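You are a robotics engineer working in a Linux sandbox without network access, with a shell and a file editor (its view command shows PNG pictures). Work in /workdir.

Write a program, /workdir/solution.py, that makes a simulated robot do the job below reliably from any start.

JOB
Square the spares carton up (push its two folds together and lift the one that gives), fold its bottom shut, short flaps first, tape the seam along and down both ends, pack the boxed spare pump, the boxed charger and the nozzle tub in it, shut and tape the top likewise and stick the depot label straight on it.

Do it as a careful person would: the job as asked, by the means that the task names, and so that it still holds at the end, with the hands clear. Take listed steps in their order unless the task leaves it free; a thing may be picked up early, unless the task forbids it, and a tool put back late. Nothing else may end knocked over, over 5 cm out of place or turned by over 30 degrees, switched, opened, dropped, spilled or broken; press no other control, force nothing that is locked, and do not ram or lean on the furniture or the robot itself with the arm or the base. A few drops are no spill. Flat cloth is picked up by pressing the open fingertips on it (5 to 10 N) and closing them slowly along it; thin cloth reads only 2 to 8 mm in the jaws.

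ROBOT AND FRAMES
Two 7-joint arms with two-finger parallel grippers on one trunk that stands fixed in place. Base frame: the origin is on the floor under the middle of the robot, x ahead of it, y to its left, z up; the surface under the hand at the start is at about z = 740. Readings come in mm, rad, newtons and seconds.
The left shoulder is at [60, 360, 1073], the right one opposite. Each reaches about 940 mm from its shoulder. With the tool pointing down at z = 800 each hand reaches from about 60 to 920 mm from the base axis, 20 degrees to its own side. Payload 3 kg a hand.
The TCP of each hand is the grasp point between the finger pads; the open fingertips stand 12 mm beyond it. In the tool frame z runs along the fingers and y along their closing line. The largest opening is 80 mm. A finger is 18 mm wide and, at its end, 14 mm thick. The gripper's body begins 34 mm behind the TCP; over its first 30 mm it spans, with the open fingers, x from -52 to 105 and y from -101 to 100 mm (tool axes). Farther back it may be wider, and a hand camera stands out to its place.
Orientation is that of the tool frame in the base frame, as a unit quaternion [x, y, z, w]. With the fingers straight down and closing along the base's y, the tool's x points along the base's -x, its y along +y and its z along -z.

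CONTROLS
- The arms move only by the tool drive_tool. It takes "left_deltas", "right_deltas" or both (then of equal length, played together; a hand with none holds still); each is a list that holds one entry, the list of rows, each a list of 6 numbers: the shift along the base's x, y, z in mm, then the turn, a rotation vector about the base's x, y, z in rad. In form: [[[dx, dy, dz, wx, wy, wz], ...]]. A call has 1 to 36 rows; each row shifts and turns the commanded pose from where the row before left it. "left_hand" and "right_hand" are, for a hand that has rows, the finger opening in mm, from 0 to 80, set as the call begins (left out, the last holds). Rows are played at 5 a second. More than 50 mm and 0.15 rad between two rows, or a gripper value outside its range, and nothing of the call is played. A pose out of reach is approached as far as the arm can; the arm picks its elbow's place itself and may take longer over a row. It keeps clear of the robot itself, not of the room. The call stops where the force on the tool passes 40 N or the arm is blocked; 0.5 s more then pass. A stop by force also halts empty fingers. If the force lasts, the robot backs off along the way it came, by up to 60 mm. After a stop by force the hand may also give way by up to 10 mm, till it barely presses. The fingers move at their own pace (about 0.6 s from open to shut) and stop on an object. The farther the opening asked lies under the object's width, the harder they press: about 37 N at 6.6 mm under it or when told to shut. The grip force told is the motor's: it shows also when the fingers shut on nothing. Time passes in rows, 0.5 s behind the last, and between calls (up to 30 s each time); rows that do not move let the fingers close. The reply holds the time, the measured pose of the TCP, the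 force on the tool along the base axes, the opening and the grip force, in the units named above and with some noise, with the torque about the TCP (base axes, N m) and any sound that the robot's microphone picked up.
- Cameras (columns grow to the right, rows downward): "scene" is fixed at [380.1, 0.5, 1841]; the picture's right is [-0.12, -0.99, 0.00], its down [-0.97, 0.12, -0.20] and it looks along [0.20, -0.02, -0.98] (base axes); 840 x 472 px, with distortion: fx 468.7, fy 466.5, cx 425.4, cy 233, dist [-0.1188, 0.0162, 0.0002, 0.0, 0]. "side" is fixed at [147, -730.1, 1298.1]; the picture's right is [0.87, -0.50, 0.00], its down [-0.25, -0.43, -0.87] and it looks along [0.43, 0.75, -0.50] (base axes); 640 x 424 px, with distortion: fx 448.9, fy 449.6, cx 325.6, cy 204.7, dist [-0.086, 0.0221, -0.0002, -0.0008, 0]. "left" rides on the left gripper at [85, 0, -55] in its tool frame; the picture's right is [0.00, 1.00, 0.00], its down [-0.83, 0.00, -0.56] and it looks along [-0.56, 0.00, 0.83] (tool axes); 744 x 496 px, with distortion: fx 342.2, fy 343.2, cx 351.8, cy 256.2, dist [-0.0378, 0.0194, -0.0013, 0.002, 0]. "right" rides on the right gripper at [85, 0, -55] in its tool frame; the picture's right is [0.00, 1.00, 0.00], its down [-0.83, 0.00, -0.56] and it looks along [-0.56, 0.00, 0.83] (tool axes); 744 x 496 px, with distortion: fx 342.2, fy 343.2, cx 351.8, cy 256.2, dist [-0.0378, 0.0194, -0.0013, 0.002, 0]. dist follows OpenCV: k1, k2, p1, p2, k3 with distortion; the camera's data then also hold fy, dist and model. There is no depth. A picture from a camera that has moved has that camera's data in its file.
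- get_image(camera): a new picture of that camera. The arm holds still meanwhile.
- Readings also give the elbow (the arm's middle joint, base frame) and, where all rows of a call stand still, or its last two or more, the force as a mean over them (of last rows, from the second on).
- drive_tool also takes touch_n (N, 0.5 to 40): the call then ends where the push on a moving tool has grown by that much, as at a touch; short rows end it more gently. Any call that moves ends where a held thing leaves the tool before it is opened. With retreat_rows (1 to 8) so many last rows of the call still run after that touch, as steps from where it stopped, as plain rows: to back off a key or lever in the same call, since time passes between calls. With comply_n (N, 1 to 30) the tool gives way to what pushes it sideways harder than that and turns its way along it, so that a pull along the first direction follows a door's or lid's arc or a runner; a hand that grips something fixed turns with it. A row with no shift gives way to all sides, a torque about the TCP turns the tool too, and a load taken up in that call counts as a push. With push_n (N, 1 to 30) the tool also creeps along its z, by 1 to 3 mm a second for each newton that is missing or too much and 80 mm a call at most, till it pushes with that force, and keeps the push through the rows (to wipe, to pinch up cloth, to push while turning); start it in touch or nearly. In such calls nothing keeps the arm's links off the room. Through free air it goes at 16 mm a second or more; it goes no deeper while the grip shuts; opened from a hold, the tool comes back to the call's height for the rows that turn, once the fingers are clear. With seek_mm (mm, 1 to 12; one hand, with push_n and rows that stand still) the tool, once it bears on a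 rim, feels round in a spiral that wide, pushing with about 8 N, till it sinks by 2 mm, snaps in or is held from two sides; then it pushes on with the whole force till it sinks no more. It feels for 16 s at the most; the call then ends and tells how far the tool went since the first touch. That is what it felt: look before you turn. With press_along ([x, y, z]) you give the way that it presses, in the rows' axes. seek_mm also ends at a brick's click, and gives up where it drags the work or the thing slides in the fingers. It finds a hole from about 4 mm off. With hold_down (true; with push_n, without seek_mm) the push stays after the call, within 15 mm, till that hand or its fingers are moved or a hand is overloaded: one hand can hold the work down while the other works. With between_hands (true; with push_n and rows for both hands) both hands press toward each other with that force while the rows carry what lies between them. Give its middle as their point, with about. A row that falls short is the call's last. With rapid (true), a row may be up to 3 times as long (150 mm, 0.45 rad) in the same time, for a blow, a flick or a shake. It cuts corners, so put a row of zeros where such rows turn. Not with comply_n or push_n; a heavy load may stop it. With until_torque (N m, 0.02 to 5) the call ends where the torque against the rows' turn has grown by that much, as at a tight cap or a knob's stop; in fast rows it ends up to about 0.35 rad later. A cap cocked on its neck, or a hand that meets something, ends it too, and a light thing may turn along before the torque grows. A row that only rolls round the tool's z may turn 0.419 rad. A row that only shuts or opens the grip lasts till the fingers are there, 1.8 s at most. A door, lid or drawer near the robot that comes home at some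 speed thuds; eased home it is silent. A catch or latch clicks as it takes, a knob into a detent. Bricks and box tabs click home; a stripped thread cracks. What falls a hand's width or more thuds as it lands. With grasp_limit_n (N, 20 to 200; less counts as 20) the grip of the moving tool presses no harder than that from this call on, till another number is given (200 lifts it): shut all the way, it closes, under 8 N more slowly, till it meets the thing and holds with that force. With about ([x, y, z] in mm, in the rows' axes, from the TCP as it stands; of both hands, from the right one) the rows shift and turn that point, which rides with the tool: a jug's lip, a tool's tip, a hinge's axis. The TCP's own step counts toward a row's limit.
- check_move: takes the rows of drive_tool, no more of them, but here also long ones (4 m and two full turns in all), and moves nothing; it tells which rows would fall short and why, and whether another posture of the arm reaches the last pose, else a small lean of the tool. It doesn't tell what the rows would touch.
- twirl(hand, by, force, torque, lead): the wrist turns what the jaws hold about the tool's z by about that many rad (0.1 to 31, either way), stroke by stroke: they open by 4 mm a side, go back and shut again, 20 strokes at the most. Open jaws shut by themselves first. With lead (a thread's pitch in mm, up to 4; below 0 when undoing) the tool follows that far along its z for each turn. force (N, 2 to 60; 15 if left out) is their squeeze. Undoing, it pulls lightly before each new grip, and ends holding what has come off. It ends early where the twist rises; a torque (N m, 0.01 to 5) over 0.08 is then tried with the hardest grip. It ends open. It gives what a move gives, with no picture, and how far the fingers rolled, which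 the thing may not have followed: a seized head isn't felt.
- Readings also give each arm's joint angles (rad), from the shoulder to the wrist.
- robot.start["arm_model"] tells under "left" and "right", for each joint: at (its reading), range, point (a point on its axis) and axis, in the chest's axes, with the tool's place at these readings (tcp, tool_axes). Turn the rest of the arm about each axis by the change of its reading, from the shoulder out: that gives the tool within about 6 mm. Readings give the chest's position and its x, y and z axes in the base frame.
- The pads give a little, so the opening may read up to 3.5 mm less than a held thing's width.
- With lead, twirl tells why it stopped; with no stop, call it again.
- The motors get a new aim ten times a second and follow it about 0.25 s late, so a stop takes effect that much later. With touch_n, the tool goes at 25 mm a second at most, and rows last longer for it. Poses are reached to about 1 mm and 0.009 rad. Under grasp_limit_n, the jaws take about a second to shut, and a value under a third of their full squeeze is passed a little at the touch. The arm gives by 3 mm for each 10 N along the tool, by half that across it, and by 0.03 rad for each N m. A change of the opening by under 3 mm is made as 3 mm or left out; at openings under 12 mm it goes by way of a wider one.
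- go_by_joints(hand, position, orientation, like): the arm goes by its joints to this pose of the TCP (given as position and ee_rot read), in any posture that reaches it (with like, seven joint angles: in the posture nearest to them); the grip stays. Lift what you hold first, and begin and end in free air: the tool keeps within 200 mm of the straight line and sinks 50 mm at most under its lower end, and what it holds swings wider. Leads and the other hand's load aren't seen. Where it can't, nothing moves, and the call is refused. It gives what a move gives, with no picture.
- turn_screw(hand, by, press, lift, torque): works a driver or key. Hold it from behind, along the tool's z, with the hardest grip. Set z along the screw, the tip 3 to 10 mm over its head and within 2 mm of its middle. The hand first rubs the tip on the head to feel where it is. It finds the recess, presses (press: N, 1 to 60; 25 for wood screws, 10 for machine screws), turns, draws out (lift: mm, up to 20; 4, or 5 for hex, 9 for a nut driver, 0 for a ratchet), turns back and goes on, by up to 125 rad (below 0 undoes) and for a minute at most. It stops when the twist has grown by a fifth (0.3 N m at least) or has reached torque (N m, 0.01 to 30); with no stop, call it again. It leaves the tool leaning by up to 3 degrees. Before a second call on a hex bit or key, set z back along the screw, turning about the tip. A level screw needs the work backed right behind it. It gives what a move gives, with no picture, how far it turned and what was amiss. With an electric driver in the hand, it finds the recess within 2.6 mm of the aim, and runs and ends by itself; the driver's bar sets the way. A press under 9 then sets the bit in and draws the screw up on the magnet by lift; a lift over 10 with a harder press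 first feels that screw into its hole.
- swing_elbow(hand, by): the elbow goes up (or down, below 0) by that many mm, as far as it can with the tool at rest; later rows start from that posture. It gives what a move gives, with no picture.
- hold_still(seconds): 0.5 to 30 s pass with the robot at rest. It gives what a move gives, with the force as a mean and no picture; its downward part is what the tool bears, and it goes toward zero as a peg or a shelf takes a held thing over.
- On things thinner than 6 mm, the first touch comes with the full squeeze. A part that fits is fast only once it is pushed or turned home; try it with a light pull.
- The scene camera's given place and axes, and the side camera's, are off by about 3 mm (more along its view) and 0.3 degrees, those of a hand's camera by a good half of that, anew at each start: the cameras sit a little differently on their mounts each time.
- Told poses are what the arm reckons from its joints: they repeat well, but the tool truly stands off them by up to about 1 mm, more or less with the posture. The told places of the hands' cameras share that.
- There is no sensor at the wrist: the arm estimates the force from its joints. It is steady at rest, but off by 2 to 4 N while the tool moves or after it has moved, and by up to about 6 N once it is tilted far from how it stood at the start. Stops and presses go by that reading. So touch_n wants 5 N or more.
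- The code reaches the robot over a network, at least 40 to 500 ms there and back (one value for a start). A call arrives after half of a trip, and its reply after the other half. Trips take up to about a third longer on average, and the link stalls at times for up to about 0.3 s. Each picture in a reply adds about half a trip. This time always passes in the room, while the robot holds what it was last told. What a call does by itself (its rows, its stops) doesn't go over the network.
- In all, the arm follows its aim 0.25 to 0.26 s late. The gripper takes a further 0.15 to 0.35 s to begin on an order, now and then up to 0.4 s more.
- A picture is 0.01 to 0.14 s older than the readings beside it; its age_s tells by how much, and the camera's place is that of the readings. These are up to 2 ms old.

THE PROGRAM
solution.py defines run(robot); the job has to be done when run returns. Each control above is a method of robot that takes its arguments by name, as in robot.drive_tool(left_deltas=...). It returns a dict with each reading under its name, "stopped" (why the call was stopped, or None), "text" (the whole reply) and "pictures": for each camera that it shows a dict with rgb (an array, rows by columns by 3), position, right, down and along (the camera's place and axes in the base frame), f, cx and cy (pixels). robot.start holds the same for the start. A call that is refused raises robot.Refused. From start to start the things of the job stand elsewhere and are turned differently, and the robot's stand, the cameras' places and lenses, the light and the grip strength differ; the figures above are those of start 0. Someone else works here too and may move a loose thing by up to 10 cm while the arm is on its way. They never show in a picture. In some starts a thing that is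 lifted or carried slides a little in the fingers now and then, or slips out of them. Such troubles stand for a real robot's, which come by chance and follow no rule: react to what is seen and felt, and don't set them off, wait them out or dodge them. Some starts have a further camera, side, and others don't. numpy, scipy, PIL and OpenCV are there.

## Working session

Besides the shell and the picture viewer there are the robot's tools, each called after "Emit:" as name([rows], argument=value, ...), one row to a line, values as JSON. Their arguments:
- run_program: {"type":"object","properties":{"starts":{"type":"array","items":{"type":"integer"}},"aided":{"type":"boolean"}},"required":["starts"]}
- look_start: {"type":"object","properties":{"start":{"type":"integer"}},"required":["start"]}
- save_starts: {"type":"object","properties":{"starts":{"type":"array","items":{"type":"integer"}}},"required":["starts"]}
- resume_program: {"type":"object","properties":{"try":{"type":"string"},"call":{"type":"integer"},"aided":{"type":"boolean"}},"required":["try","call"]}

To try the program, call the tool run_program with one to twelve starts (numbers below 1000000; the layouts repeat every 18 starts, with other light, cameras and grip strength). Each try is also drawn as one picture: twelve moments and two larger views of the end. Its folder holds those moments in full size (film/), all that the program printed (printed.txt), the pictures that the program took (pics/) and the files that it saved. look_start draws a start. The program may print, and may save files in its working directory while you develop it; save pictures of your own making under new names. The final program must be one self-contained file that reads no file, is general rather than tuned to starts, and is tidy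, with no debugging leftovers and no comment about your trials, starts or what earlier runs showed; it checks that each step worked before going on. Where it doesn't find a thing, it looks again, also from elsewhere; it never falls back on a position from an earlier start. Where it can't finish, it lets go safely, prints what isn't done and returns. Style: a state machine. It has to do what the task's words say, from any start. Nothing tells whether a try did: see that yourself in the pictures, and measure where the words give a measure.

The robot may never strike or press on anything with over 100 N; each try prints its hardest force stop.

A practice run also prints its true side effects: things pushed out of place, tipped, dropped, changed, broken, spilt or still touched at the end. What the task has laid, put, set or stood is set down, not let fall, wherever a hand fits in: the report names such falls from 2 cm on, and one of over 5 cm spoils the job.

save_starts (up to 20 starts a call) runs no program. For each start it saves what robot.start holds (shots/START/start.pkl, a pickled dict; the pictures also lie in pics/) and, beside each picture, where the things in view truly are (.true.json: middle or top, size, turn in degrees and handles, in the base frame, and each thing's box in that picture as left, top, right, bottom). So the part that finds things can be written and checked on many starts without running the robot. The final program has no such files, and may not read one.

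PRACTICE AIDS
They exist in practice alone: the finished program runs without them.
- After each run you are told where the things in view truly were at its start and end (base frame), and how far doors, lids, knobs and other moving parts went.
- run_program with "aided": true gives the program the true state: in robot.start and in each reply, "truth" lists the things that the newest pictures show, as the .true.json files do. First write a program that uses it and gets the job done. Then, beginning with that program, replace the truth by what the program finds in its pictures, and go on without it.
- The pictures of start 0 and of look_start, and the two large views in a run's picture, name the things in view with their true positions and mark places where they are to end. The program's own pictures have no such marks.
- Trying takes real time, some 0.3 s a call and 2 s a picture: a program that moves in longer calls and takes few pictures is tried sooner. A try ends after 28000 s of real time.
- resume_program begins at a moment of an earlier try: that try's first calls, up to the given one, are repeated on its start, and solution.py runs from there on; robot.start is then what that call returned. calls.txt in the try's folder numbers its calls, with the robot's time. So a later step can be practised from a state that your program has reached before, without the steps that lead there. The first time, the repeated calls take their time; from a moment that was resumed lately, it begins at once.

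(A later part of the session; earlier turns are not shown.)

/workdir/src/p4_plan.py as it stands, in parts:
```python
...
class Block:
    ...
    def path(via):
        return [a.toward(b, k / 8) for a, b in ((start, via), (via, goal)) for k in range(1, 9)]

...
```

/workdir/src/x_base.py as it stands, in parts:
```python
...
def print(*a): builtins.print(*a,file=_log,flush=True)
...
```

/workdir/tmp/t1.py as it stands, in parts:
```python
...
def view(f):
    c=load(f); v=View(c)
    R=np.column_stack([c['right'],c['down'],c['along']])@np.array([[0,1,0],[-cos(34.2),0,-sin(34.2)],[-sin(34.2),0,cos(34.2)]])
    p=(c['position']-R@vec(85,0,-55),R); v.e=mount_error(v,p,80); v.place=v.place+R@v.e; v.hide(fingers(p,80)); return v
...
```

```bash
cd /workdir && sed -n 1,330p src/p5_job.py
```

```text
# ---------------------------------------------------------------- the job

class State(Enum):
    SURVEY = auto()
    ARRANGE = auto()
    FETCH_TUB = auto()
    SQUARE_UP = auto()
    STAND_UP = auto()
    PLACE = auto()
    FOLD = auto()
    TAKE_GUN = auto()
    TAPE = auto()
    RETURN_GUN = auto()
    CHECK_TAPE = auto()
    TURN_OVER = auto()
    PACK = auto()
    TAKE_LABEL = auto()
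    STICK_LABEL = auto()
    CHECK_LABEL = auto()
    DONE = auto()


OPEN_FLAPS, TENTED_FLAPS, SHUT_FLAPS = (0, 0, 0), (87, 48, 48), (90, 90, 90)
LABEL_OFFSET = 43
VIEWPOINTS = ((585, 0, 510), (620, 90, 430), (510, -80, 480), (640, 30, 370))


class Job:
    """Each state is the method of its name: it acts, checks, and returns the next state."""

    def __init__(self, robot):
        self.arms = Arms(robot)
        self.things = {}
        self.edge = None
        self.carton = None
        self.shear = 2.0
        self.rim = None
        self.flaps = OPEN_FLAPS
        self.gun_home = None
        self.to_pack = ["pump", "charger", "tub"]

    # ---- looking

    def look(self):
        return [self.arms.look(hand) for hand in HANDS]

    def overviews(self):
        """Pairs of views of the whole table, each from another place."""
        for x, dy, height in VIEWPOINTS:
            for hand, y in zip(HANDS, (130, -370)):
                self.arms.travel(hand, survey_pose(x, y + dy, height), POSTURE_DOWN)
            yield self.look()

    def search(self, name):
        for views in self.overviews():
            spot = find_thing(name, views, self.things[name], 350)
            if spot:
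                self.things[name] = spot
                return
        raise Trouble(f"the {name} is nowhere to be seen")

    def approach(self, name, plan, hover):
        """Hover over a thing until it is seen to lie where the planned grasp expects it."""
        for _ in range(4):
            expected = self.things[name]
            grasp = plan(expected)
            hover(grasp)
            spot = find_thing(name, [self.arms.look(grasp.hand)], expected, 110)
            if spot is None:
                self.raise_hand(grasp.hand)
                self.search(name)
                continue
            twist = wrap(spot.yaw - expected.yaw, 180)
            self.things[name] = spot = replace(spot, yaw=expected.yaw + twist)
            if spot.distance(expected) < 10 and abs(twist) < 6:
                place = spot.to_room(expected.to_own(grasp.pose[0]))
                return replace(grasp, pose=(place, turn(UP, twist) @ grasp.pose[1]))
            self.raise_hand(grasp.hand)
        raise Trouble(f"the {name} is not seen well enough to be taken")

    def sight_lying(self):
        self.arms.move(*fold_poses(self.carton, 20, 150 + 170 * sin(self.shear)),
                       left_hand=80, right_hand=80)
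        found = fit_lying(self.look(), self.carton, self.shear)
        if found is None:
            self.raise_hands()
            found = next(filter(None, (find_lying(views, self.carton)
                                       for views in self.overviews())), None)
            if found:
                self.carton, self.shear = found
            raise Trouble("the carton does not lie where it did")
        self.carton, self.shear = found

    def watch_pose(self, hand):
        return end_pose(hand, self.carton, 250, self.rim + 150 + 50 * cos(self.flaps[1]))

    def sight_standing(self):
        """Measure the standing carton from both ends; gives the views."""
        for hand in HANDS:
            self.arms.travel(hand, self.watch_pose(hand), POSTURE_AT_END[hand])
        self.arms.move(**self.arms.aim, left_hand=80, right_hand=80)
        views = self.look()
        found = fit_standing(views, self.carton, self.rim, self.flaps)
        if found is None:
            raise Trouble("the carton does not stand where it did")
        self.carton, self.flaps = found
        return views

    def raise_hand(self, hand):
        place, axes = self.arms.aim[hand]
        rise = max(TABLE + (self.rim or 100) + 160 - place[2], 0)
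        self.arms.move_one(hand, (place + UP * rise, axes))

    def raise_hands(self):
        for hand in HANDS:
            self.raise_hand(hand)

    # ---- making room

    def survey(self):
        wanted = {"label": Spot(720, 130), "pump": Spot(600, 170), "charger": Spot(600, 200),
                  "gun": Spot(650, -520), "tub": Spot(750, -180)}
        for views in self.overviews():
            self.edge = self.edge or find_table_edge(views)
            if self.carton is None:
                self.carton, self.shear = find_lying(views, Spot(620, -150)) or (None, 2.0)
            for name in wanted.keys() - self.things.keys():
                spot = find_thing(name, views, wanted[name], 300)
                if spot:
                    self.things[name] = spot
            if self.edge and self.carton and len(self.things) == len(wanted):
                self.things["board"] = Spot(max(self.edge + 465, self.things["tub"].x + 45), -200)
                return State.ARRANGE
        raise Trouble("not all things of the job are in sight")

    def arrange(self):
        """Slide the flat carton square to the robot, to where both folds are free."""
        def press(spot, height):
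            return top_pose("left", spot, -20, height), top_pose("right", spot, 255, height + 1)

        self.sight_lying()
        path = plan_flat(self.things, self.edge, self.carton)
        self.arms.move_both([press(self.carton, 120), press(self.carton, 25)])
        self.arms.move(*press(self.carton, 6), step=5)
        self.arms.move_both([press(spot, 6) for spot in path], step=10, swing=0.03)
        self.carton = path[-1]
        self.arms.move(*press(self.carton, 120))
        self.sight_lying()
        if self.carton.distance(path[-1]) > 15 or abs(self.carton.yaw - path[-1].yaw) > 5:
            raise Trouble("the flat carton did not follow the fingers")
        return State.FETCH_TUB

    def fetch_tub(self):
        """Draw the tub nearer if it stands too far off to be lifted into the carton."""
        arms = self.arms
        early = self.rim is None
        carton = plan_standing(self.things, self.edge, LOW_RIM) if early else self.carton
        others = blocks_of(self.things, ["tub"])
        later = others + [standing_block(carton, LOW_RIM + FLAP)]
        now = others + [flat_block(self.carton)] if early else later
        if plan_grasp("tub", self.things["tub"], later).gap < 15:
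            def over(pose):
                return shifted(pose, UP * 50 - pose[1][:, 2] * 70)

            def hover(grasp):
                other = HANDS[grasp.hand == "left"]
                arms.travel(other, survey_pose(450, -430 * SIDE[other]), POSTURE_DOWN)
                high = shifted(grasp.pose, unit(SHOULDER[grasp.hand] - grasp.pose[0]) * 200 + UP * 170)
                arms.travel(grasp.hand, high, POSTURE_FLIPPED)
                arms.move_one(grasp.hand, over(grasp.pose), 72)

            self.raise_hands()
            grasp = self.approach("tub", lambda spot: plan_far_grasp(spot, now), hover)
            hand, tub = grasp.hand, self.things["tub"]
            goal = plan_tub_spot(tub, later, now)
            if goal is None:
                raise Trouble("there is no room to stand the tub")
            arms.move_one(hand, grasp.pose, step=12)
            if arms.grip(hand, 0, limit=20) < 35:
                raise Trouble("the fingers missed the tub")
            end = shifted(grasp.pose, goal.at() - tub.at())
            arms.move_one(hand, [shifted(grasp.pose, UP * 3), shifted(end, UP * 3), end], step=12)
            self.things["tub"] = goal
            arms.grip(hand, 72)
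            arms.move_one(hand, over(end), step=20)
            self.things["tub"] = find_tub([arms.look(hand)], goal, 200) or goal
            arms.move_one(hand, shifted(over(end), UP * 130 - AHEAD * 80))
            arms.travel(hand, survey_pose(450, -430 * SIDE[hand]), POSTURE_DOWN)
        return State.SQUARE_UP if early else State.PACK

    # ---- squaring up

    def square_up(self):
        self.sight_lying()
        if self.shear < 8:
            self.push_folds()
            self.sight_lying()
            if self.shear < 6:
                raise Trouble("no fold gave")
        if self.shear < 48:
            self.lift_fold()
            self.sight_lying()
        if self.shear < 48:
            raise Trouble("the carton fell flat again")
        return State.STAND_UP

    def push_folds(self):
        """Push the two folds together and raise the one that gives, until it stays ajar."""
        arms, spot = self.arms, self.carton

        def raised(shear):
            return (backstop_pose(spot, shear),
                    top_pose("right", spot, 116 + 170 * cos(shear) + 3 * sin(shear),
                             170 * sin(shear) - 3, lean=-12, corner=-9))

        arms.move_both([fold_poses(spot, 9, 120), fold_poses(spot, 9, 20)],
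                       left_hand=40, right_hand=40)
        arms.move_both([fold_poses(spot, 9, 2), fold_poses(spot, -12, 2),
                        fold_poses(spot, -12, 2, lift=10)], step=4)
        arms.move_both([raised(shear) for shear in (15, 25, 35, 45, 55, 62)], step=10)
        arms.move_both([raised(shear) for shear in (55, 45, 35, 25, 12)], step=15)
        arms.move(right=shifted(raised(12)[1], spot.u * 15))
        self.shear = 12.0

    def lift_fold(self):
        """Swing the open fold up past square, so that the carton springs back less."""
        arms, spot, start = self.arms, self.carton, self.shear
        arms.move(backstop_pose(spot, start, 3, 60), straddle_pose(spot, start, 15, 70),
                  left_hand=40, right_hand=80)
        arms.move(backstop_pose(spot, start, 3), straddle_pose(spot, start, 15, 6), step=15)
        arms.move_both([(backstop_pose(spot, shear), straddle_pose(
            spot, shear, *(vec(-5, 6) * np.interp(shear, (60, 80), (1, 0)))))
            for shear in np.linspace(start, 90, 10)], step=9)
        arms.move(right=straddle_pose(spot, 90, 0, -7), step=4)
        arms.move(left=[top_pose("left", spot, a, height)
                        for a, height in ((-185, 60), (-220, 120), (-350, 280))])
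        arms.move(right=[straddle_pose(spot, shear, 0, -6) for shear in range(95, 126, 5)], step=10)
        arms.move(right=[straddle_pose(spot, shear, 0, -4 if shear > 75 else 5)
                         for shear in range(120, 54, -5)], step=15)
        arms.move(right=[straddle_pose(spot, 55, 40, 30), straddle_pose(spot, 55, 50, 110)], step=15)
        self.shear = 58.0

    def stand_up(self):
        """Squeeze the carton square between the hands and stand it on its top flaps."""
        arms, spot = self.arms, self.carton
        goal = plan_standing(self.things, self.edge, TALL_RIM)
        for hand, pose in zip(HANDS, sheared_clamp(spot, self.shear, 80, 170)):
            arms.travel(hand, pose, (*POSTURE_AT_END[hand][:6], -0.2))
        arms.move_both([sheared_clamp(spot, self.shear, 35, 60), sheared_clamp(spot, self.shear, 20)],
                       left_hand=44, right_hand=44)
        arms.move_both([sheared_clamp(spot, shear, 1) for shear in np.linspace(self.shear, 90, 6)],
                       step=8)
        arms.move(*sheared_clamp(spot, 90, -6), step=3)
        self.check_squeeze()
        arms.move(*sheared_clamp(spot, 90, -6, 72), step=15)
        start, end = spot.moved(0, -4), goal.moved(0, 45.5)
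        arms.move_both([clamp_poses(start.toward(end, k), 208, 90 * k - 45, HALF_LENGTH - 6, 14)
                        for k in np.linspace(0, 1, 25)])
        arms.move(*stood_clamp(goal, -6), step=10)
        self.carton, self.rim = goal, TALL_RIM
        arms.move(*stood_clamp(goal, 10), step=3)
        arms.move_both([stood_clamp(goal, 18, 40), stood_clamp(goal, 90, 200)])
        self.sight_standing()
        return State.FOLD

    def check_squeeze(self):
        squeeze = (self.arms.force("right") - self.arms.force("left")) @ self.carton.u / 2
        if squeeze < 4:
            raise Trouble("the carton is not felt between the hands")

    def place(self):
        """Shift the standing carton between the hands if the next work needs it elsewhere."""
        arms, spot, height = self.arms, self.carton, self.rim - 26
        goal = plan_standing(self.things, self.edge, self.rim, spot)
        if goal != spot:
            arms.move_both([turning_clamp(spot, height + up, 0, gap)
                            for up, gap in ((170, 80), (40, 18), (0, 12))],
                           step=25, left_hand=64, right_hand=64)
            arms.move(*turning_clamp(spot, height, 0, -7.5), step=4)
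            self.check_squeeze()
            arms.move_both([turning_clamp(spot.toward(goal, k), height + 7, 0, -7.5)
                            for k in np.linspace(0, 1, 9)], step=8)
            self.carton = goal
            arms.move_both([turning_clamp(goal, height, 0, gap) for gap in (-7.5, 8)], step=3)
            arms.move_both([turning_clamp(goal, height + up, 0, gap)
                            for up, gap in ((40, 18), (170, 80))], step=20)
            self.sight_standing()
        return State.FOLD

    # ---- folding

    def fold(self):
        """Fold the short flaps in and the long ones over them; they spring up to a low tent."""
        arms, spot, hinge = self.arms, self.carton, self.rim - 3

        def at_end(hand, out, height, b=0):
            return end_pose(hand, spot, out, hinge + height, b)

        def on_short(angle):
            return [at_end(hand, 122 - 32 * sin(angle) + 2 * cos(angle),
                           32 * cos(angle) + 2 * sin(angle)) for hand in HANDS]

        def across_short(a, b, height):
            return pose_with(spot.at(a, b, hinge + height),
                             frame(-UP * cos(20) - spot.v * sin(20), -spot.v), (-9, 0, 12))

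        def long_edge(angle):
            return 87 - FLAP * sin(angle), 1 + FLAP * cos(angle) + 2 * sin(angle) + sin(2 * angle)

        def on_near(angle, lift=0):
            b, height = long_edge(angle)
            return at_end("left", 102, height + lift, -b - 4)

        def on_far(angle, lift=0):
            b, height = long_edge(angle)
            return pose_with(spot.at(30, b, hinge + height + lift), frame(-UP, -spot.v), (0, 0, 12))

        arms.move(*[at_end(hand, 150, 32) for hand in HANDS], left_hand=60, right_hand=60)
        arms.move_both([on_short(angle) for angle in range(0, 106, 15)], step=5)
        arms.move(right=[at_end("right", 110, 35), at_end("right", 170, 120),
                         across_short(30, 5, 130)], right_hand=80)
        arms.move(right=across_short(20, 5, 60), step=15)
        arms.move(right=[across_short(8, 7, 35), across_short(0, 18, 2)], step=8)
        arms.move(left=[at_end("left", 110, 15), at_end("left", 150, 40),
                        at_end("left", 150, 105, -90), on_near(0, 14)], left_hand=0, step=20)
        arms.move(left=[on_near(angle) for angle in range(0, 91, 9)], step=7)
        arms.move(right=[across_short(0, 15, 20), across_short(30, 10, 115), on_far(0, 18)], step=20)
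        arms.move(right=[on_far(angle) for angle in range(0, 46, 9)], step=7)
        arms.move(left=[on_near(70), on_near(50), on_near(40, 25), at_end("left", 200, 150)], step=15)
        arms.move(right=[on_far(angle) for angle in range(54, 91, 9)], step=7)
```

```bash
cd /workdir && sed -n 331,800p src/p5_job.py; cat src/tail.py; cat build.py; cat lg.sh; cat rp.py
```

```text
        arms.move(right=[on_far(70), on_far(50), on_far(40, 25), on_far(40, 120)], step=15)
        self.flaps = TENTED_FLAPS
        self.sight_standing()
        if min(self.flaps[1:]) < 30:
            raise Trouble("a long flap is still open")
        return State.TAKE_GUN

    # ---- taping

    def take_gun(self):
        arms = self.arms

        def hover(grasp):
            arms.travel("right", shifted(grasp.pose, UP * 300), POSTURE_OVER_GUN)
            arms.move(right=shifted(grasp.pose, UP * 120), right_hand=80)

        pose = self.approach("gun", lambda spot: Grasp("right", gun_grasp(spot)), hover).pose
        self.gun_home = self.gun_home or self.things["gun"]
        arms.move(right=shifted(pose, UP * 50), right_hand=50)
        arms.move(right=pose, step=12)
        if not 18 < arms.grip("right", 0) < 26:
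            raise Trouble("the fingers missed the gun's handle")
        arms.move(right=shifted(pose, UP * 20), step=5)
        arms.move(right=gun_route(self.things["gun"], self.carton, self.rim), step=20)
        return State.TAPE

    def tape(self):
        """Lay one strip: up the right end, along the seam and down the left end."""
        arms, spot, top = self.arms, self.carton, self.rim + 3
        tail = 56 if self.rim == TALL_RIM else 46

        def roller(a, height, slant):
            return taping_pose(spot, a, top + height, slant)

        def sag(a):
            """Pressed on an end wall, the gun turns in the fingers and its roller sinks."""
            return max(128 - abs(a), 0)

        def holding(a, height, lean):
            return top_pose("left", spot, a, top + height, lean, corner=9)

        arms.travel("left", holding(-190, 170, 11), (*POSTURE_DOWN[:6], -0.8))
        arms.move(left=[holding(-110, 110, 11), holding(-95, 70, 11)], left_hand=80)
        arms.move(left=holding(-95, -8, 11), step=12)
        arms.move(right=[roller(190, 0, 185), roller(160, -tail, 212), roller(142, -tail, 212)],
                  step=20, swing=0.06)
        wall = self.press_roller(lambda a: roller(a, sag(a) - tail, 212), 142, -1)
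        arms.move(right=roller(wall, -22, 212), step=4)
        arms.move(right=roller(wall, -6, 195), step=4, swing=0.04)
        arms.move(right=[roller(wall - 2, 2, 190), roller(wall - 8, 7, 185), roller(105, 7, 174)],
                  step=3, swing=0.04)
        arms.move(right=[roller(90, 7, 167), roller(65, 7, 167)], step=6, swing=0.04)
        arms.move(left=[holding(-100, 50, 11), holding(-250, 130, 11), holding(-450, 250, 8)], step=25)
        arms.move(right=[roller(0, 7, 160), roller(-60, 7, 146), roller(-108, 7, 130),
                         roller(-112, 7, 115)], step=10, swing=0.05)
        arms.call("swing_elbow", hand="right", by=400)
        crossing = [crossed_pose(spot, a, b, top + height) for a, b, height in (
            (-400, 45, 250), (-150, 60, 240), (0, 20, 160), (0, 0, 20))]
        arms.move(left=crossing, step=25)
        arms.move(left=crossed_pose(spot, 0, 0, top - 11), step=5)
        arms.move(right=[roller(-128, 8, 115), roller(-142, 8, 115), roller(-144, -16, 118)], step=5)
        wall = self.press_roller(lambda a: roller(a, -16, 118), -144, 1)
        arms.move(right=roller(wall, sag(wall) - tail - 2, 118), step=3)
        arms.move(right=roller(-131, -tail - 2, 118), step=3)
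        self.flaps = SHUT_FLAPS
        arms.move(left=crossing[::-1] + [crossed_pose(spot, -520, 0, top + 250)], step=25)
        arms.heard = ""
        for slant in range(136, 171, 4):
            arms.move(right=roller(-131, -tail - 2, slant), swing=0.05)
            if "snap" in arms.heard:
                break
        arms.move(right=[roller(-180, -tail, 135), roller(-180, 40, 135), roller(-100, 80, 165)],
                  step=15, swing=0.06)
        return State.RETURN_GUN

    def press_roller(self, pose_at, a, way):
        """Advance the roller along the carton until it presses on the wall; gives where."""
        arms = self.arms
        arms.pause()
        rest, width = arms.force("right"), arms.width("right")
        for _ in range(18):
            a += 2.5 * way
            arms.move(right=[pose_at(a)] * 3)
            push = (rest - arms.force("right")) @ self.carton.u * way
            if push + 2.5 * (arms.width("right") - width) > 9:
                return a
        raise Trouble("the roller does not meet the carton")

    def return_gun(self):
        arms, pose = self.arms, gun_grasp(self.gun_home)
        arms.move(right=gun_route(self.gun_home, self.carton, self.rim)[::-1]
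                  + [shifted(pose, UP * 30)], step=25)
        arms.move(right=pose, step=6)
        arms.grip("right", 50)
        self.things["gun"] = self.gun_home
        arms.move(right=shifted(pose, UP * 300))
        return State.CHECK_TAPE

    def check_tape(self):
        self.sight_standing()
        return State.TURN_OVER if self.rim == TALL_RIM else State.TAKE_LABEL

    # ---- packing

    def turn_over(self):
        """Take the carton between the hands, turn it upright and set it down."""
        arms, spot = self.arms, self.carton
        goal = plan_standing(self.things, self.edge, LOW_RIM)
        arms.move_both([turning_clamp(spot, 270, roll, 70) for roll in range(0, -181, -15)],
                       swing=0.1, left_hand=64, right_hand=64)
        arms.move_both([turning_clamp(spot, height, -180, gap) for height, gap in ((180, 18), (111, 12))],
                       step=25)
        arms.move(*turning_clamp(spot, 111, -180, -7.5), step=4)
        self.check_squeeze()
        arms.move(*turning_clamp(spot, 185, -180, -7.5), step=15)
        arms.move_both([turning_clamp(spot.toward(goal, k), 185, 180 * k - 180, -7.5)
                        for k in np.linspace(0, 1, 49)])
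        arms.move(*turning_clamp(goal, 77, 0, -7.5), step=10)
        self.carton, self.rim, self.flaps = goal, LOW_RIM, OPEN_FLAPS
        arms.move(*turning_clamp(goal, 77, 0, 8), step=3)
        arms.move_both([turning_clamp(goal, 110, 0, 18), turning_clamp(goal, 250, 0, 90)], step=20)
        self.sight_standing()
        return State.PACK

    def pack(self):
        """Put the next item in: the pump to the right, the charger to the left, the tub between."""
        arms, spot, name = self.arms, self.carton, self.to_pack[0]
        _, width, height = BOXES[name]
        side, tip, offset = {"pump": (1, 10, 24), "charger": (-1, 6, 20), "tub": (0, 0, 0)}[name]
        blocks = blocks_of(self.things, [name]) + [standing_block(spot, LOW_RIM + FLAP)]

        def aloft(pose):
            return vec(*pose[0][:2], TABLE + 245), pose[1]

        def hover(grasp):
            other = HANDS[grasp.hand == "left"]
            arms.travel(other, survey_pose(430, -480 * SIDE[other]), POSTURE_DOWN)
            arms.travel(grasp.hand, aloft(grasp.pose),
                        (*POSTURE_DOWN[:6], -np.radians(grasp.yaw) * SIDE[grasp.hand]))
            arms.move_one(grasp.hand, shifted(grasp.pose, UP * 110), 76)

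        def inside(a, level, lean=0):
            return (spot.at(side * a, 17, level),
                    turn(spot.v, -side * lean) @ downward(spot.yaw + 90, 8))

        grasp = self.approach(name, lambda item: plan_grasp(name, item, blocks), hover)
        hand = grasp.hand
        arms.move_one(hand, [shifted(grasp.pose, UP * 50), grasp.pose], step=15)
        if abs(arms.grip(hand, 0, limit=20) - width) > 5:
            raise Trouble(f"the fingers missed the {name}")
        arms.move_one(hand, aloft(grasp.pose), step=20)
        start, end = Spot(*grasp.pose[0][:2], grasp.yaw), spot.moved(0, 17, 90)
        carry = [start.toward(end, k) for k in np.linspace(0, 1, 7)[1:]]
        arms.move_one(hand, [(place.at(height=255), downward(place.yaw, 8)) for place in carry])
        floor = height - 1.5 + width / 2 * sin(tip)
        arms.move_one(hand, inside(0, floor + 25), step=15)
        arms.move_one(hand, inside(offset, floor + 12, tip), step=6, swing=0.05)
        arms.move_one(hand, inside(offset, floor + 1, tip), step=3)
        arms.grip(hand, width + 14)
        arms.move_one(hand, inside(offset - 6, height + 32, tip), step=8)
        if side:
            arms.move_one(hand, inside(-16, height + 32), 0, step=8, swing=0.05)
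            arms.move_one(hand, [inside(-21, height - 4, -6), inside(10, height - 4)],
                          step=5, swing=0.04)
            for opening in (30, 55, 78):
                arms.move_one(hand, arms.aim[hand], opening)
        arms.move_one(hand, [inside(0, 80), inside(0, 260)], 76, step=18)
        arms.look(hand)
        del self.things[self.to_pack.pop(0)]
        self.sight_standing()
        return State.PACK if self.to_pack else State.PLACE

    # ---- labelling

    def take_label(self):
        """Pinch the end of the label that stands out of the feeder and peel it off."""
        arms = self.arms

        def hover(_):
            spot = self.things["label"]
            arms.travel("left", (spot.at(-40, 0, 270), downward(spot.yaw, 10)), POSTURE_DOWN)
            arms.move(left=(spot.at(-10, 0, 170), downward(spot.yaw, 10)), left_hand=80)

        self.approach("label", lambda spot: Grasp("left", label_pinch(spot)), hover)
        spot = self.things["label"]
        arms.move(left=[label_pinch(spot, 50, 140), label_pinch(spot, 36, 40)], left_hand=50)
        arms.move(left=[label_pinch(spot, 36), label_pinch(spot)], step=8)
        arms.grip("left", 14)
        arms.grip("left", 0)
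        arms.move(left=label_pinch(spot, 15, 60), step=5)
        arms.move(left=label_pinch(spot, 15, 190), step=15)
        return State.STICK_LABEL

    def stick_label(self):
        """Lay the label on the far flap, free end first, and hold it down while letting go."""
        arms, spot, top = self.arms, self.carton, self.rim + 3

        def laying(a, height, dip):
            return pinch_pose(spot, a, top + height, dip, LABEL_OFFSET)

        def dabbing(a, height):
            return top_pose("right", spot, a, top + height, 25, LABEL_OFFSET, corner=9)

        arms.move(left=[laying(-7, 170, 40), laying(-7, 110, 40)], step=25)
        arms.look("right")
        arms.move(left=[laying(63 - 111 * cos(slope), 111 * sin(slope), 40) for slope in (51, 40, 30)]
                  + [laying(-41, 35, 45), laying(-44, 28, 48)], step=5, swing=0.04)
        arms.move(right=[dabbing(120, 120), dabbing(42, 20)], right_hand=30)
        arms.move(right=dabbing(42, -5), step=4)
        arms.grip("left", 10)
        arms.move(left=[laying(-54, 29, 50), laying(-80, 35, 52)], step=4)
        arms.move(left=laying(-250, 150, 52))
        arms.move(right=[dabbing(a, height) for a in (42, 20, 0, -25, -48)
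                         for height in (10, -5, -5, 10)], step=6)
        arms.move(right=dabbing(120, 150))
        return State.CHECK_LABEL

    def check_label(self):
        self.sight_standing()
        return State.DONE


def run(robot):
    job, state = Job(robot), State.SURVEY
    while state is not State.DONE:
        state = getattr(job, state.name.lower())()


# ================= development tail (not part of the final program)
import sys, pickle, base64, time, traceback, builtins
np.set_printoptions(precision=1, suppress=True, linewidth=220)
_log = open("log.txt", "w")
def _p(*a): builtins.print(*a, file=_log, flush=True)
_D = dict(n=CFG.get("call", 0), T={}, fresh=set(), states=[])
def _I(v): return "(" + ",".join("%d" % round(float(a)) for a in v) + ")"
def _upd(r):
    _D["fresh"] = set()
    for t in r.get("truth", []): _D["T"][t["name"]] = t; _D["fresh"].add(t["name"])
def _truth():
    T, F = _D["T"], _D["fresh"]; o = []
    if "spares carton" in F: t = T["spares carton"]; o.append("C%s y%d t%d" % (_I(t["centre"]), t["yaw"], t["tilt"]))
    o += ["".join(w[0] for w in n.split()[2:]) + "=%d" % t["now"] for n, t in sorted(T.items())
          if "now" in t and n in F and ("left wall" in n or ("flap" in n and abs(t["now"]) > 3))]
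    return " ".join(o)
def _where():
    f = sys._getframe(2)
    while f and not isinstance(f.f_locals.get("self"), Job) and f.f_code.co_name != "experiment": f = f.f_back
    return "%s:%d" % (f.f_code.co_name, f.f_lineno - f.f_code.co_firstlineno) if f else "?"
class _Robot:
    def __init__(s, r): s.r = r; s.Refused = r.Refused; s.start = r.start; _upd(r.start)
    def __getattr__(s, name):
        def f(**kw):
            r = getattr(s.r, name)(**kw); _upd(r)
            _D["n"] += 1
            if name in ("get_image", "check_move"): return r
            o = ["#%d %.0fs %s" % (_D["n"], r["time"], _where())]
            for h in HANDS:
                o.append("%s%s f%s w%.1f" % (h[0].upper(), _I(r[h + "_position"]), _I(r[h + "_contact_force"]), r[h + "_gripper_width"]))
            if "red tape gun" in _D["fresh"] and 15 < r["right_gripper_width"] < 36:
                o.append("g" + _I((vec(*_D["T"]["red tape gun"]["centre"]) - r["right_position"]) @ Rotation.from_quat(r["right_ee_rot"]).as_matrix() @ GUN_GRIP[1].T + GUN_GRIP[0]))
            o += [l for l in r["text"].splitlines() if "heard" in l]
            _p(*o, "|", _truth(), "| q", *[np.round(r[h + "_joint angles"], 2).tolist() for h in HANDS], "|", *[
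                "%s%s y%d t%d" % (n.split()[-1], _I(t["centre"]), t["yaw"], t.get("tilt", 0)) for n, t in _D["T"].items() if n in _D["fresh"] and n.split()[-1] in ("gun", "pump", "charger", "tub", "label")])
            if r["stopped"]: _p("!STOP", r["stopped"][:150])
            return r
        return f
def _show(v):
    if isinstance(v, Spot): return "S(%.1f,%.1f,%.1f)" % (v.x, v.y, v.yaw)
    if isinstance(v, Grasp): return "G(%s %s gap %d yaw %d along %d)" % (v.hand, _I(v.pose[0]), v.gap, v.yaw, v.along)
    if isinstance(v, (tuple, list)): return " ".join(_show(a) for a in v[-4:])
    if isinstance(v, float): return "%.2f" % v
    return str(v).replace("\n", "")
def _trace(name):
    g = globals()[name]
    def f(*a, **k):
        t = time.process_time(); r = g(*a, **k)
        key = a[0] if isinstance(a[0], str) else "carton" if name.startswith("fi") and "gun" not in name else ""
        tr = [(_I(v["centre"]), v["yaw"]) for n, v in _D["T"].items() if n.split()[-1] == key]
        _p("  >", name, key, _show(r), *tr, "%.1fs" % (time.process_time() - t)); return r
    globals()[name] = f
for _n in CFG["trace"]:
    if _n in globals(): _trace(_n)
def _enc(v):
    if isinstance(v, Spot): return ("__S", v.x, v.y, v.yaw)
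    if isinstance(v, State): return ("__E", v.name)
    if isinstance(v, dict): return {k: _enc(a) for k, a in v.items()}
    return v
def _dec(v):
    if isinstance(v, tuple) and v and isinstance(v[0], str) and v[0] == "__S": return Spot(*v[1:])
    if isinstance(v, tuple) and v and isinstance(v[0], str) and v[0] == "__E": return State[v[1]]
    if isinstance(v, dict): return {k: _dec(a) for k, a in v.items()}
    return v
class _End(BaseException): pass
def _state(name):
    g = getattr(Job, name)
    def f(self):
        if CFG.get("state"):
            s = pickle.loads(base64.b64decode(CFG.pop("state")))
            self.__dict__.update(_dec(s["job"])); self.arms.aim = s["aim"]; self.arms.mount = s["mount"]
            if "experiment" in globals(): experiment(self); raise _End
            return State[CFG.get("goto") or s["name"].upper()]
        _D["states"].append(dict(name=name, n=_D["n"], job=pickle.loads(pickle.dumps(_enc({k: v for k, v in self.__dict__.items() if k != "arms"}))), aim=dict(self.arms.aim), mount=dict(self.arms.mount)))
        pickle.dump(_D["states"], open("states.pkl", "wb"))
        _p("==", len(_D["states"]) - 1, name, "call", _D["n"], "grip", self.arms.reply.get("right_grip_force"))
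        if name == CFG.get("until") and len(_D["states"]) > 1: raise _End
        try: return g(self)
        except Trouble as e: _p("!TROUBLE", name, str(e)[:150]); raise
    setattr(Job, name, f)
for _s in State:
    if hasattr(Job, _s.name.lower()): _state(_s.name.lower())
_run = run
def run(robot):
    try: _run(_Robot(robot))
    except _End: pass
    except Trouble as e: _p("!END", e)
    except Exception: _p("!CRASH", traceback.format_exc())
def chk(arms, hand, path):
    rows = []; a = arms.aim[hand]
    for b in path:
        rows.append(np.r_[b[0] - a[0], Rotation.from_matrix(b[1] @ a[1].T).as_rotvec()].tolist()); a = b
    return arms.robot.check_move(**{hand + "_deltas": [rows]})["text"][:260].replace("\n", " ")
#!/usr/bin/env python3
"""build.py [final] [from=RUN:INDEX] [until=state] [goto=STATE] [x=file]"""
import sys,glob,pickle,base64
A=dict(a.split('=') if '=' in a else (a,1) for a in sys.argv[1:])
src=''.join(open(f).read() for f in sorted(glob.glob('/workdir/src/p[1-9]_*.py')))
if 'final' not in A:
    C=dict(trace='find_thing fit_lying fit_standing plan_flat plan_standing plan_far_grasp plan_tub_spot mount_error find_table_edge fit_held_gun tape_cover fit_held_label'.split(),until=A.get('until'),goto=A.get('goto'))
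    if 'from' in A:
        r,i=A['from'].split(':'); d=glob.glob('/workdir/runs/'+r+'*')[0]; s=pickle.load(open(d+'/states.pkl','rb'))[int(i)]
        C.update(call=s['n'],state=base64.b64encode(pickle.dumps(s)).decode()); print('resume',d.split('/')[-1],'call',s['n'],s['name'])
    src+='\n\nCFG = %r\n'%C+open('/workdir/src/tail.py').read()
    if 'x' in A: src+=open(A['x']).read()
open('/workdir/solution.py','w').write(src); compile(src,'solution.py','exec')
#!/bin/bash
# lg.sh RUNPREFIX [regex] [fields]: log lines
for d in runs/$1*; do echo "--- $d"; grep -E "${2:-^[^#]}" $d/log.txt | cut -d'|' -f${3:-1,2}; done
def rp(name, *pairs):
    import glob
    p = glob.glob('/workdir/src/' + name + '*')[0]; s = open(p).read()
    for a, b in zip(pairs[::2], pairs[1::2]):
        if isinstance(a, tuple):
            i = s.index(a[0]); j = s.index(a[1], i) if a[1] else len(s); s = s[:i] + b + s[j:]
        else:
            assert s.count(a) == 1, (s.count(a), a); s = s.replace(a, b)
    open(p, 'w').write(s)
```

```bash
cd /workdir && cat dev.py && cat tmp/t1.py && cat tmp/t4.py && ls runs | tail -12 && ls shots | tr '\n' ' '
```

```text
import json,cv2,numpy as np
def load(p):
    p=p[:-4] if p.endswith('.png') else p
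    c=json.load(open(p+'.json')); c={k:(np.array(v,float) if isinstance(v,list) else v) for k,v in c.items()}
    c['rgb']=cv2.imread(p+'.png')[:,:,::-1].copy(); return c
def proj(c,P):
    d=np.asarray(P,float)-c['position']; z=d@c['along']; x=d@c['right']/z; y=d@c['down']/z
    k1,k2,p1,p2,k3=c['dist']; r=x*x+y*y; g=1+r*(k1+r*(k2+r*k3))
    return np.stack([c['f']*(x*g+2*p1*x*y+p2*(r+2*x*x))+c['cx'],c['fy']*(y*g+p1*(r+2*y*y)+2*p2*x*y)+c['cy']],-1)
def ortho(c,O,a,b,ra,rb,s,grid=0):
    A,B=np.meshgrid(np.arange(ra[0],ra[1],1/s),np.arange(rb[1],rb[0],-1/s))
    uv=proj(c,np.asarray(O,float)+A[...,None]*np.asarray(a,float)+B[...,None]*np.asarray(b,float)).astype(np.float32)
    im=cv2.remap(c['rgb'][:,:,::-1].copy(),uv[...,0],uv[...,1],cv2.INTER_CUBIC)
    if grid:
        ov=im.copy()
        for g in range(int(np.ceil(ra[0]/grid))*grid,ra[1],grid):
            x=int((g-ra[0])*s); cv2.line(ov,(x,0),(x,im.shape[0]),(255,255,255),1); cv2.putText(im,str(g),(x+1,10),0,0.35,(0,255,255))
        for g in range(int(np.ceil(rb[0]/grid))*grid,rb[1],grid):
            y=int((rb[1]-g)*s); cv2.line(ov,(0,y),(im.shape[1],y),(255,255,255),1); cv2.putText(im,str(g),(0,y-1),0,0.35,(0,255,255))
        im=cv2.addWeighted(im,0.8,ov,0.2,0)
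    return im
import glob
def truth(k):
    T={}
    for f in sorted(glob.glob(f'/workdir/shots/{k}/pics/*.true.json')):
        d=json.load(open(f)); d=d if isinstance(d,list) else d['things']
        for t in d: T[t['name']]=t
    return T
def survey(k):
    d=[d for d in sorted(glob.glob('/workdir/runs/04[67]_start*/truth.json')) if int(d.split('start')[1].split('/')[0])%18==k][-1]
    return d[:-11],json.load(open(d))['T']
import sys,time,glob; sys.path.insert(0,'/workdir')
from dev import load,survey
exec(open('src/p1_geom.py').read()+open('src/p2_see.py').read())
def fingers(pose,w):
    out=[]
    for s in(-1,1):
        knee=cuboid((-11,11),(s*(w/2-1),s*(w/2+20)),(-14,))
        out+= [np.vstack([knee,cuboid((-11,11),(s*(w/2-1),s*(w/2+16)),(13,))]), np.vstack([knee,cuboid((-16,16),(s*(w/2+8),s*(w/2+50)),(-40,))])]
    return [pose[0]+p@pose[1].T for p in out]
def view(f):
    c=load(f); v=View(c)
    R=np.column_stack([c['right'],c['down'],c['along']])@np.array([[0,1,0],[-cos(34.2),0,-sin(34.2)],[-sin(34.2),0,cos(34.2)]])
    p=(c['position']-R@vec(85,0,-55),R); v.e=mount_error(v,p,80); v.place=v.place+R@v.e; v.hide(fingers(p,80)); return v
def err(s,t,per=360,dy=0):
    if s is None: return 'NONE'
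    return '%5.1f %5.1f %5.1f'%(s.x-t['centre'][0],s.y-t['centre'][1],wrap(s.yaw-t['yaw']-dy,per))
if __name__=='__main__':
  E=[]
  for k in range(18):
    d,T=survey(k); F=[f for f in sorted(glob.glob(d+'/pics/*.png')) if '/000_' not in f and 'scene' not in f]
    vs=[view(f) for f in F]; t=time.time(); S=vs[:2]; mid=Spot(650,-150)
    E+=[vs[0].e,vs[1].e]; print(np.std([v.e for v in vs[::2]],0).max().round(1),end=' ')
    ly=find_lying(S,mid)
    print(k,'edge',find_table_edge(S),'| C',ly and err(ly[0],T['spares carton'])+' %.1f'%ly[1],'| G',err(find_gun(S,Spot(650,-500),250),T['red tape gun']),'/',err(find_gun([vs[3]],Spot(*T['red tape gun']['centre'][:2]),100),T['red tape gun']),'| T',err(find_tub(S,mid,500),T['nozzle tub'])[:11],'/',err(find_tub([vs[5]],Spot(*T['nozzle tub']['centre'][:2]),100),T['nozzle tub'])[:11],'%.1fs'%(time.time()-t))
  print(np.mean(E,0),np.std(E,0))
  #=v.rgb[:,:,::-1].copy(); im[v.clear==0]*=vec(1,.5,1); cv2.imwrite('tmp/a.png',im)
import sys,time,glob; sys.path.insert(0,'/workdir')
from dev import load,survey
exec(''.join(open('src/'+f).read() for f in('p1_geom.py','p4_plan.py')))
EDGE=[368,368,418,418,368,418,368,418,418,368,418,418,418,418,368,468,418,418]
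def layout(k):
    T=survey(k)[1]; S=lambda n,dy=0:Spot(*T[n]['centre'][:2],T[n]['yaw']+dy)
    return dict(gun=S('red tape gun'),tub=S('nozzle tub'),pump=S('boxed spare pump'),charger=S('boxed charger'),label=S('depot label',90),board=Spot(max(EDGE[k]+465,S('nozzle tub').x+45),-200)),EDGE[k],S('spares carton')
if __name__=='__main__':
  I=lambda L:' '.join('%d'%min(a,99) for a in L)
  for k in range(18):
    th,e,c=layout(k); B=blocks_of(th); F=feet_of(B)
    A=plan_standing(th,e,TALL_RIM); Bs=plan_standing(th,e,LOW_RIM); o='%2d'%k
    t2={n:v for n,v in th.items() if n not in ITEMS}; t=time.time(); Cs=plan_standing(t2,e,LOW_RIM,Bs); t=time.time()-t
    tp=lambda s,rim:[(crossed_pose(s,0,20,rim+163),taping_pose(s, -140, rim - 58, 118))]
    for s,rim,prs,BB in ((A,TALL_RIM,[stood_clamp(A,18),turning_clamp(A,111,-180,18)]+tp(A,TALL_RIM),B),(Bs,LOW_RIM,[turning_clamp(Bs,76,0,18)],B),(Cs,LOW_RIM,tp(Cs,LOW_RIM),blocks_of(t2))):
        o+=' | %d %d %d: '%(s.x,s.y,s.yaw)+I(pair_leeways(BB,prs,60))+' w%d'%wrist_play(s,rim)
    done=[]
    for n in ITEMS:
        done.append(n); g=plan_grasp(n,th[n],blocks_of(th,done)+[standing_block(Bs,187)])
        o+=' |%d %s %d'%(g.gap,g.hand[0],g.yaw)
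    if g.gap<15:
        fl=flat_block(plan_flat(th,e,c)[-1]); O=blocks_of(th,['tub']); g=plan_far_grasp(th['tub'],O+[fl]); s=plan_tub_spot(th['tub'],O+[standing_block(Bs,187)],O+[fl])
        o+=' far %s %d -> %s'%(g.hand[0],leeway(O+[fl],g.hand,g.pose,72),s and (s.x-th['tub'].x,s.y-th['tub'].y))
    print(o)
  print(t)
057_start32
058_start32
059_start32
060_start32
061_start36
061_start37
061_start38
061_start39
062_start37
063_start37
064_start38
065_start38
0 1 10 11 12 13 14 15 16 17 2 3 4 5 6 7 8 9 
```

```bash
cd /workdir && ./lg.sh 059 'tape:|==' 1,2 | cut -c1-200 | head -70
```

```text
--- runs/059_start32
== 0 take_gun call 250 grip 0.0
== 1 tape call 260 grip 20.9
#263 605s tape:11 L(470,-17,1028) f(0,1,1) w80.0 R(641,-427,1073) f(1,-1,-3) w22.0 | C(619,-153,792) y-68 t90 btf=49 fbf=90 ftf=45 lbf=89 ltf=87 lw=89 rtf=87 
#264 607s tape:12 L(506,-104,928) f(2,1,1) w80.0 R(641,-427,1073) f(1,-1,-3) w22.0 | C(619,-153,792) y-68 t90 btf=49 fbf=90 ftf=45 lbf=89 ltf=87 lw=89 rbf=89 rtf=87 
#265 609s tape:13 L(507,-105,858) f(0,4,16) w78.4 R(640,-426,1074) f(2,-1,-3) w22.0 | C(619,-153,792) y-68 t90 btf=90 fbf=90 ftf=89 lbf=89 ltf=89 lw=89 rbf=89 rtf=89 
#266 612s tape:14 L(507,-105,858) f(0,4,16) w78.4 R(643,-434,932) f(2,0,-2) w22.0 | C(619,-153,792) y-68 t90 btf=90 fbf=90 ftf=90 lbf=89 ltf=89 lw=89 rbf=89 rtf=89 
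#279 629s tape:18 L(507,-105,858) f(0,5,16) w78.4 R(634,-410,958) f(2,-2,-4) w24.0 heard: rip, snap, rip | C(619,-153,792) y-68 t90 btf=90 fbf=90 ftf=90 lbf=89 ltf=89 lw=89 rbf=89 rtf=89 
#280 634s tape:19 L(507,-105,858) f(0,4,16) w78.4 R(616,-366,1009) f(2,-2,-2) w24.0 | C(619,-153,792) y-68 t90 btf=90 fbf=90 ftf=90 lbf=89 ltf=89 lw=89 rbf=89 rtf=89 
#281 638s tape:20 L(507,-105,858) f(0,4,16) w78.4 R(594,-314,1038) f(2,-5,-2) w24.0 heard: rip, rip | C(619,-153,792) y-68 t90 btf=90 fbf=90 ftf=90 lbf=89 ltf=89 lw=89 rbf=89 rtf=89 
#282 641s tape:22 L(507,-105,857) f(1,4,15) w78.4 R(567,-247,1042) f(2,-4,9) w30.0 | C(619,-153,792) y-68 t90 btf=90 fbf=90 ftf=90 lbf=89 ltf=90 lw=89 rbf=89 rtf=90 
#283 646s tape:23 L(372,224,1108) f(1,-1,-1) w80.0 R(568,-247,1042) f(2,-3,10) w30.0 | C(619,-153,792) y-68 t90 btf=90 fbf=90 ftf=90 lbf=89 ltf=90 lw=89 rbf=89 rtf=90 
#284 654s tape:24 L(372,224,1108) f(1,0,0) w80.0 R(446,48,975) f(2,-3,0) w22.0 heard: rip, rip, rip, rip | C(619,-153,792) y-68 t90 btf=90 fbf=90 ftf=90 lbf=89 ltf=90 lw=89 rbf=89 rtf=90 
#285 655s tape:24 L(372,224,1108) f(1,0,2) w80.0 R(442,60,963) f(0,-3,-1) w22.0 | C(619,-153,792) y-68 t90 btf=90 fbf=90 ftf=90 lbf=89 ltf=90 lw=89 rbf=89 rtf=90 
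#286 662s tape:28 L(545,-190,879) f(2,0,1) w80.0 R(442,60,963) f(0,-2,-1) w22.0 | C(619,-153,792) y-68 t90 btf=90 fbf=90 ftf=90 lbf=89 ltf=90 lw=89 rbf=89 rtf=90 
#287 664s tape:29 L(545,-190,857) f(-4,7,16) w79.6 R(442,60,963) f(0,-2,-1) w22.0 | C(619,-153,792) y-68 t90 btf=90 fbf=90 ftf=90 lbf=89 ltf=90 lw=89 rbf=89 rtf=90 
#288 667s tape:30 L(545,-190,857) f(-4,7,17) w79.6 R(432,84,946) f(0,-3,-2) w22.0 | C(619,-153,792) y-68 t90 btf=90 fbf=90 ftf=90 lbf=89 ltf=90 lw=89 rbf=89 rtf=90 
#300 684s tape:32 L(545,-190,857) f(-3,6,16) w79.6 R(440,63,906) f(-1,2,-1) w24.0 heard: rip, snap, rip | C(619,-153,792) y-68 t90 btf=90 fbf=90 ftf=90 lbf=89 ltf=89 lw=89 rbf=89 rtf=89 
#301 687s tape:34 L(545,-190,857) f(-3,8,17) w79.6 R(456,23,945) f(1,-2,-3) w24.0 heard: snap | C(619,-153,792) y-68 t90 btf=90 fbf=90 ftf=90 lbf=89 ltf=89 lw=89 rbf=89 rtf=89 
#302 690s tape:37 L(545,-190,857) f(-3,6,16) w79.6 R(418,117,924) f(1,-2,-4) w24.0 | C(619,-153,792) y-68 t90 btf=90 fbf=90 ftf=90 lbf=89 ltf=89 lw=89 rbf=89 rtf=89 
#303 698s tape:39 L(349,292,1109) f(1,1,1) w80.0 R(418,117,925) f(0,-2,-4) w24.0 | C(619,-153,792) y-68 t90 btf=90 fbf=90 ftf=90 lbf=89 ltf=89 lw=89 rbf=89 rtf=89 
#304 702s tape:40 L(349,292,1108) f(1,0,2) w80.0 R(498,-80,1114) f(1,-2,-3) w22.0 | C(619,-153,792) y-68 t90 btf=90 fbf=90 ftf=90 lbf=89 ltf=89 lw=89 rbf=89 rtf=89 
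== 2 return_gun call 304 grip 20.7
== 3 check_tape call 310 grip 0.1
== 4 take_label call 315 grip 0.0
== 5 stick_label call 328 grip 0.1
== 6 check_label call 350 grip 0.1
```

```bash
cd /workdir && ls runs/059_start32 runs/061_start38 && grep -n "wall = self.press_roller(lambda a: roller(a, -16" -A16 runs/061_start38/*.py | head -40; cat > tmp/tub1.py <<'E'
import sys; sys.path.insert(0,'/workdir'); sys.path.insert(0,'/workdir/tmp')
from t1 import *
v=view('runs/061_start39/pics/031_right.png')
import json
print(v.place)
im=v.rgb[:,:,::-1].astype(np.uint8).copy(); m=np.dstack([v.yellow*255]*3).astype(np.uint8)
r,g,b=np.moveaxis(v.log,2,0)
y=np.clip((g-b)*200,0,255).astype(np.uint8)
cv2.imwrite('tmp/a.png',np.hstack([im,np.dstack([y,y,np.maximum(y,m[:,:,0])])]))
E
python3 tmp/tub1.py; ./lg.sh 061_start39 'find_thing|==|!' | cut -c1-200
```

```text
runs/059_start32:
calls.txt
film
film.png
log.txt
pics
printed.txt
solution.py
states.pkl

runs/061_start38:
calls.txt
film
film.png
log.txt
pics
printed.txt
solution.py
states.pkl
1264:        wall = self.press_roller(lambda a: roller(a, -16, 118), -144, 1)
1265-        arms.move(right=roller(wall, sag(wall) - tail - 2, 118), step=3)
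1266-        arms.heard = ""
1267-        for slant in range(136, 157, 4):
1268-            arms.move(right=roller(wall - 2, sag(wall) - tail - 2, slant), swing=0.05)
1269-            if "snap" in arms.heard:
1270-                break
1271-        arms.move(right=roller(-195, -tail, 125), step=10)
1272-        self.flaps = SHUT_FLAPS
1273-        arms.move(left=crossing[::-1] + [crossed_pose(spot, -520, 0, top + 250)], step=25)
1274-        arms.move(right=[roller(-195, 40, 130), roller(-100, 80, 165)], step=25, swing=0.06)
1275-        return State.RETURN_GUN
1276-
1277-    def press_roller(self, pose_at, a, way):
1278-        """Advance the roller along the carton until it presses on the wall; gives where."""
1279-        arms = self.arms
1280-        arms.pause()
[843.29438358 -85.49207782 973.73403429]
--- runs/061_start39
== 0 survey call 0 grip 0.1
  > find_thing pump S(487.5,129.7,37.5) ('(487,130,763)', -142.0) 2.0s
  > find_thing tub None ('(833,-87,759)', -158.0) 0.0s
  > find_thing charger S(709.3,240.3,39.5) ('(709,242,759)', -141.0) 1.9s
  > find_thing gun S(701.6,-513.6,32.7) ('(700,-512,769)', 32.0) 0.2s
  > find_thing label S(746.1,85.3,15.0) ('(745,87,815)', -75.0) 2.0s
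  > find_thing tub S(833.4,-87.7,0.0) ('(833,-87,759)', -158.0) 0.0s
== 1 arrange call 8 grip 0.0
== 2 fetch_tub call 18 grip 0.1
  > find_thing tub None ('(833,-87,759)', -158.0) 0.0s
  > find_thing tub None ('(833,-87,759)', -158.0) 0.0s
  > find_thing tub S(832.6,-87.9,0.0) ('(833,-87,759)', -158.0) 0.0s
  > find_thing tub None ('(833,-87,759)', -158.0) 0.0s
  > find_thing tub None ('(833,-87,759)', -158.0) 0.0s
  > find_thing tub S(833.6,-88.4,0.0) ('(833,-87,759)', -158.0) 0.0s
  > find_thing tub None ('(833,-87,759)', -158.0) 0.0s
  > find_thing tub None ('(833,-87,759)', -158.0) 0.0s
  > find_thing tub S(834.5,-88.8,0.0) ('(833,-87,759)', -158.0) 0.0s
  > find_thing tub None ('(833,-87,759)', -158.0) 0.0s
  > find_thing tub None ('(833,-87,759)', -158.0) 0.0s
  > find_thing tub S(834.3,-88.8,0.0) ('(833,-87,759)', -158.0) 0.0s
!TROUBLE fetch_tub the tub is not seen well enough to be taken
!END the tub is not seen well enough to be taken
```

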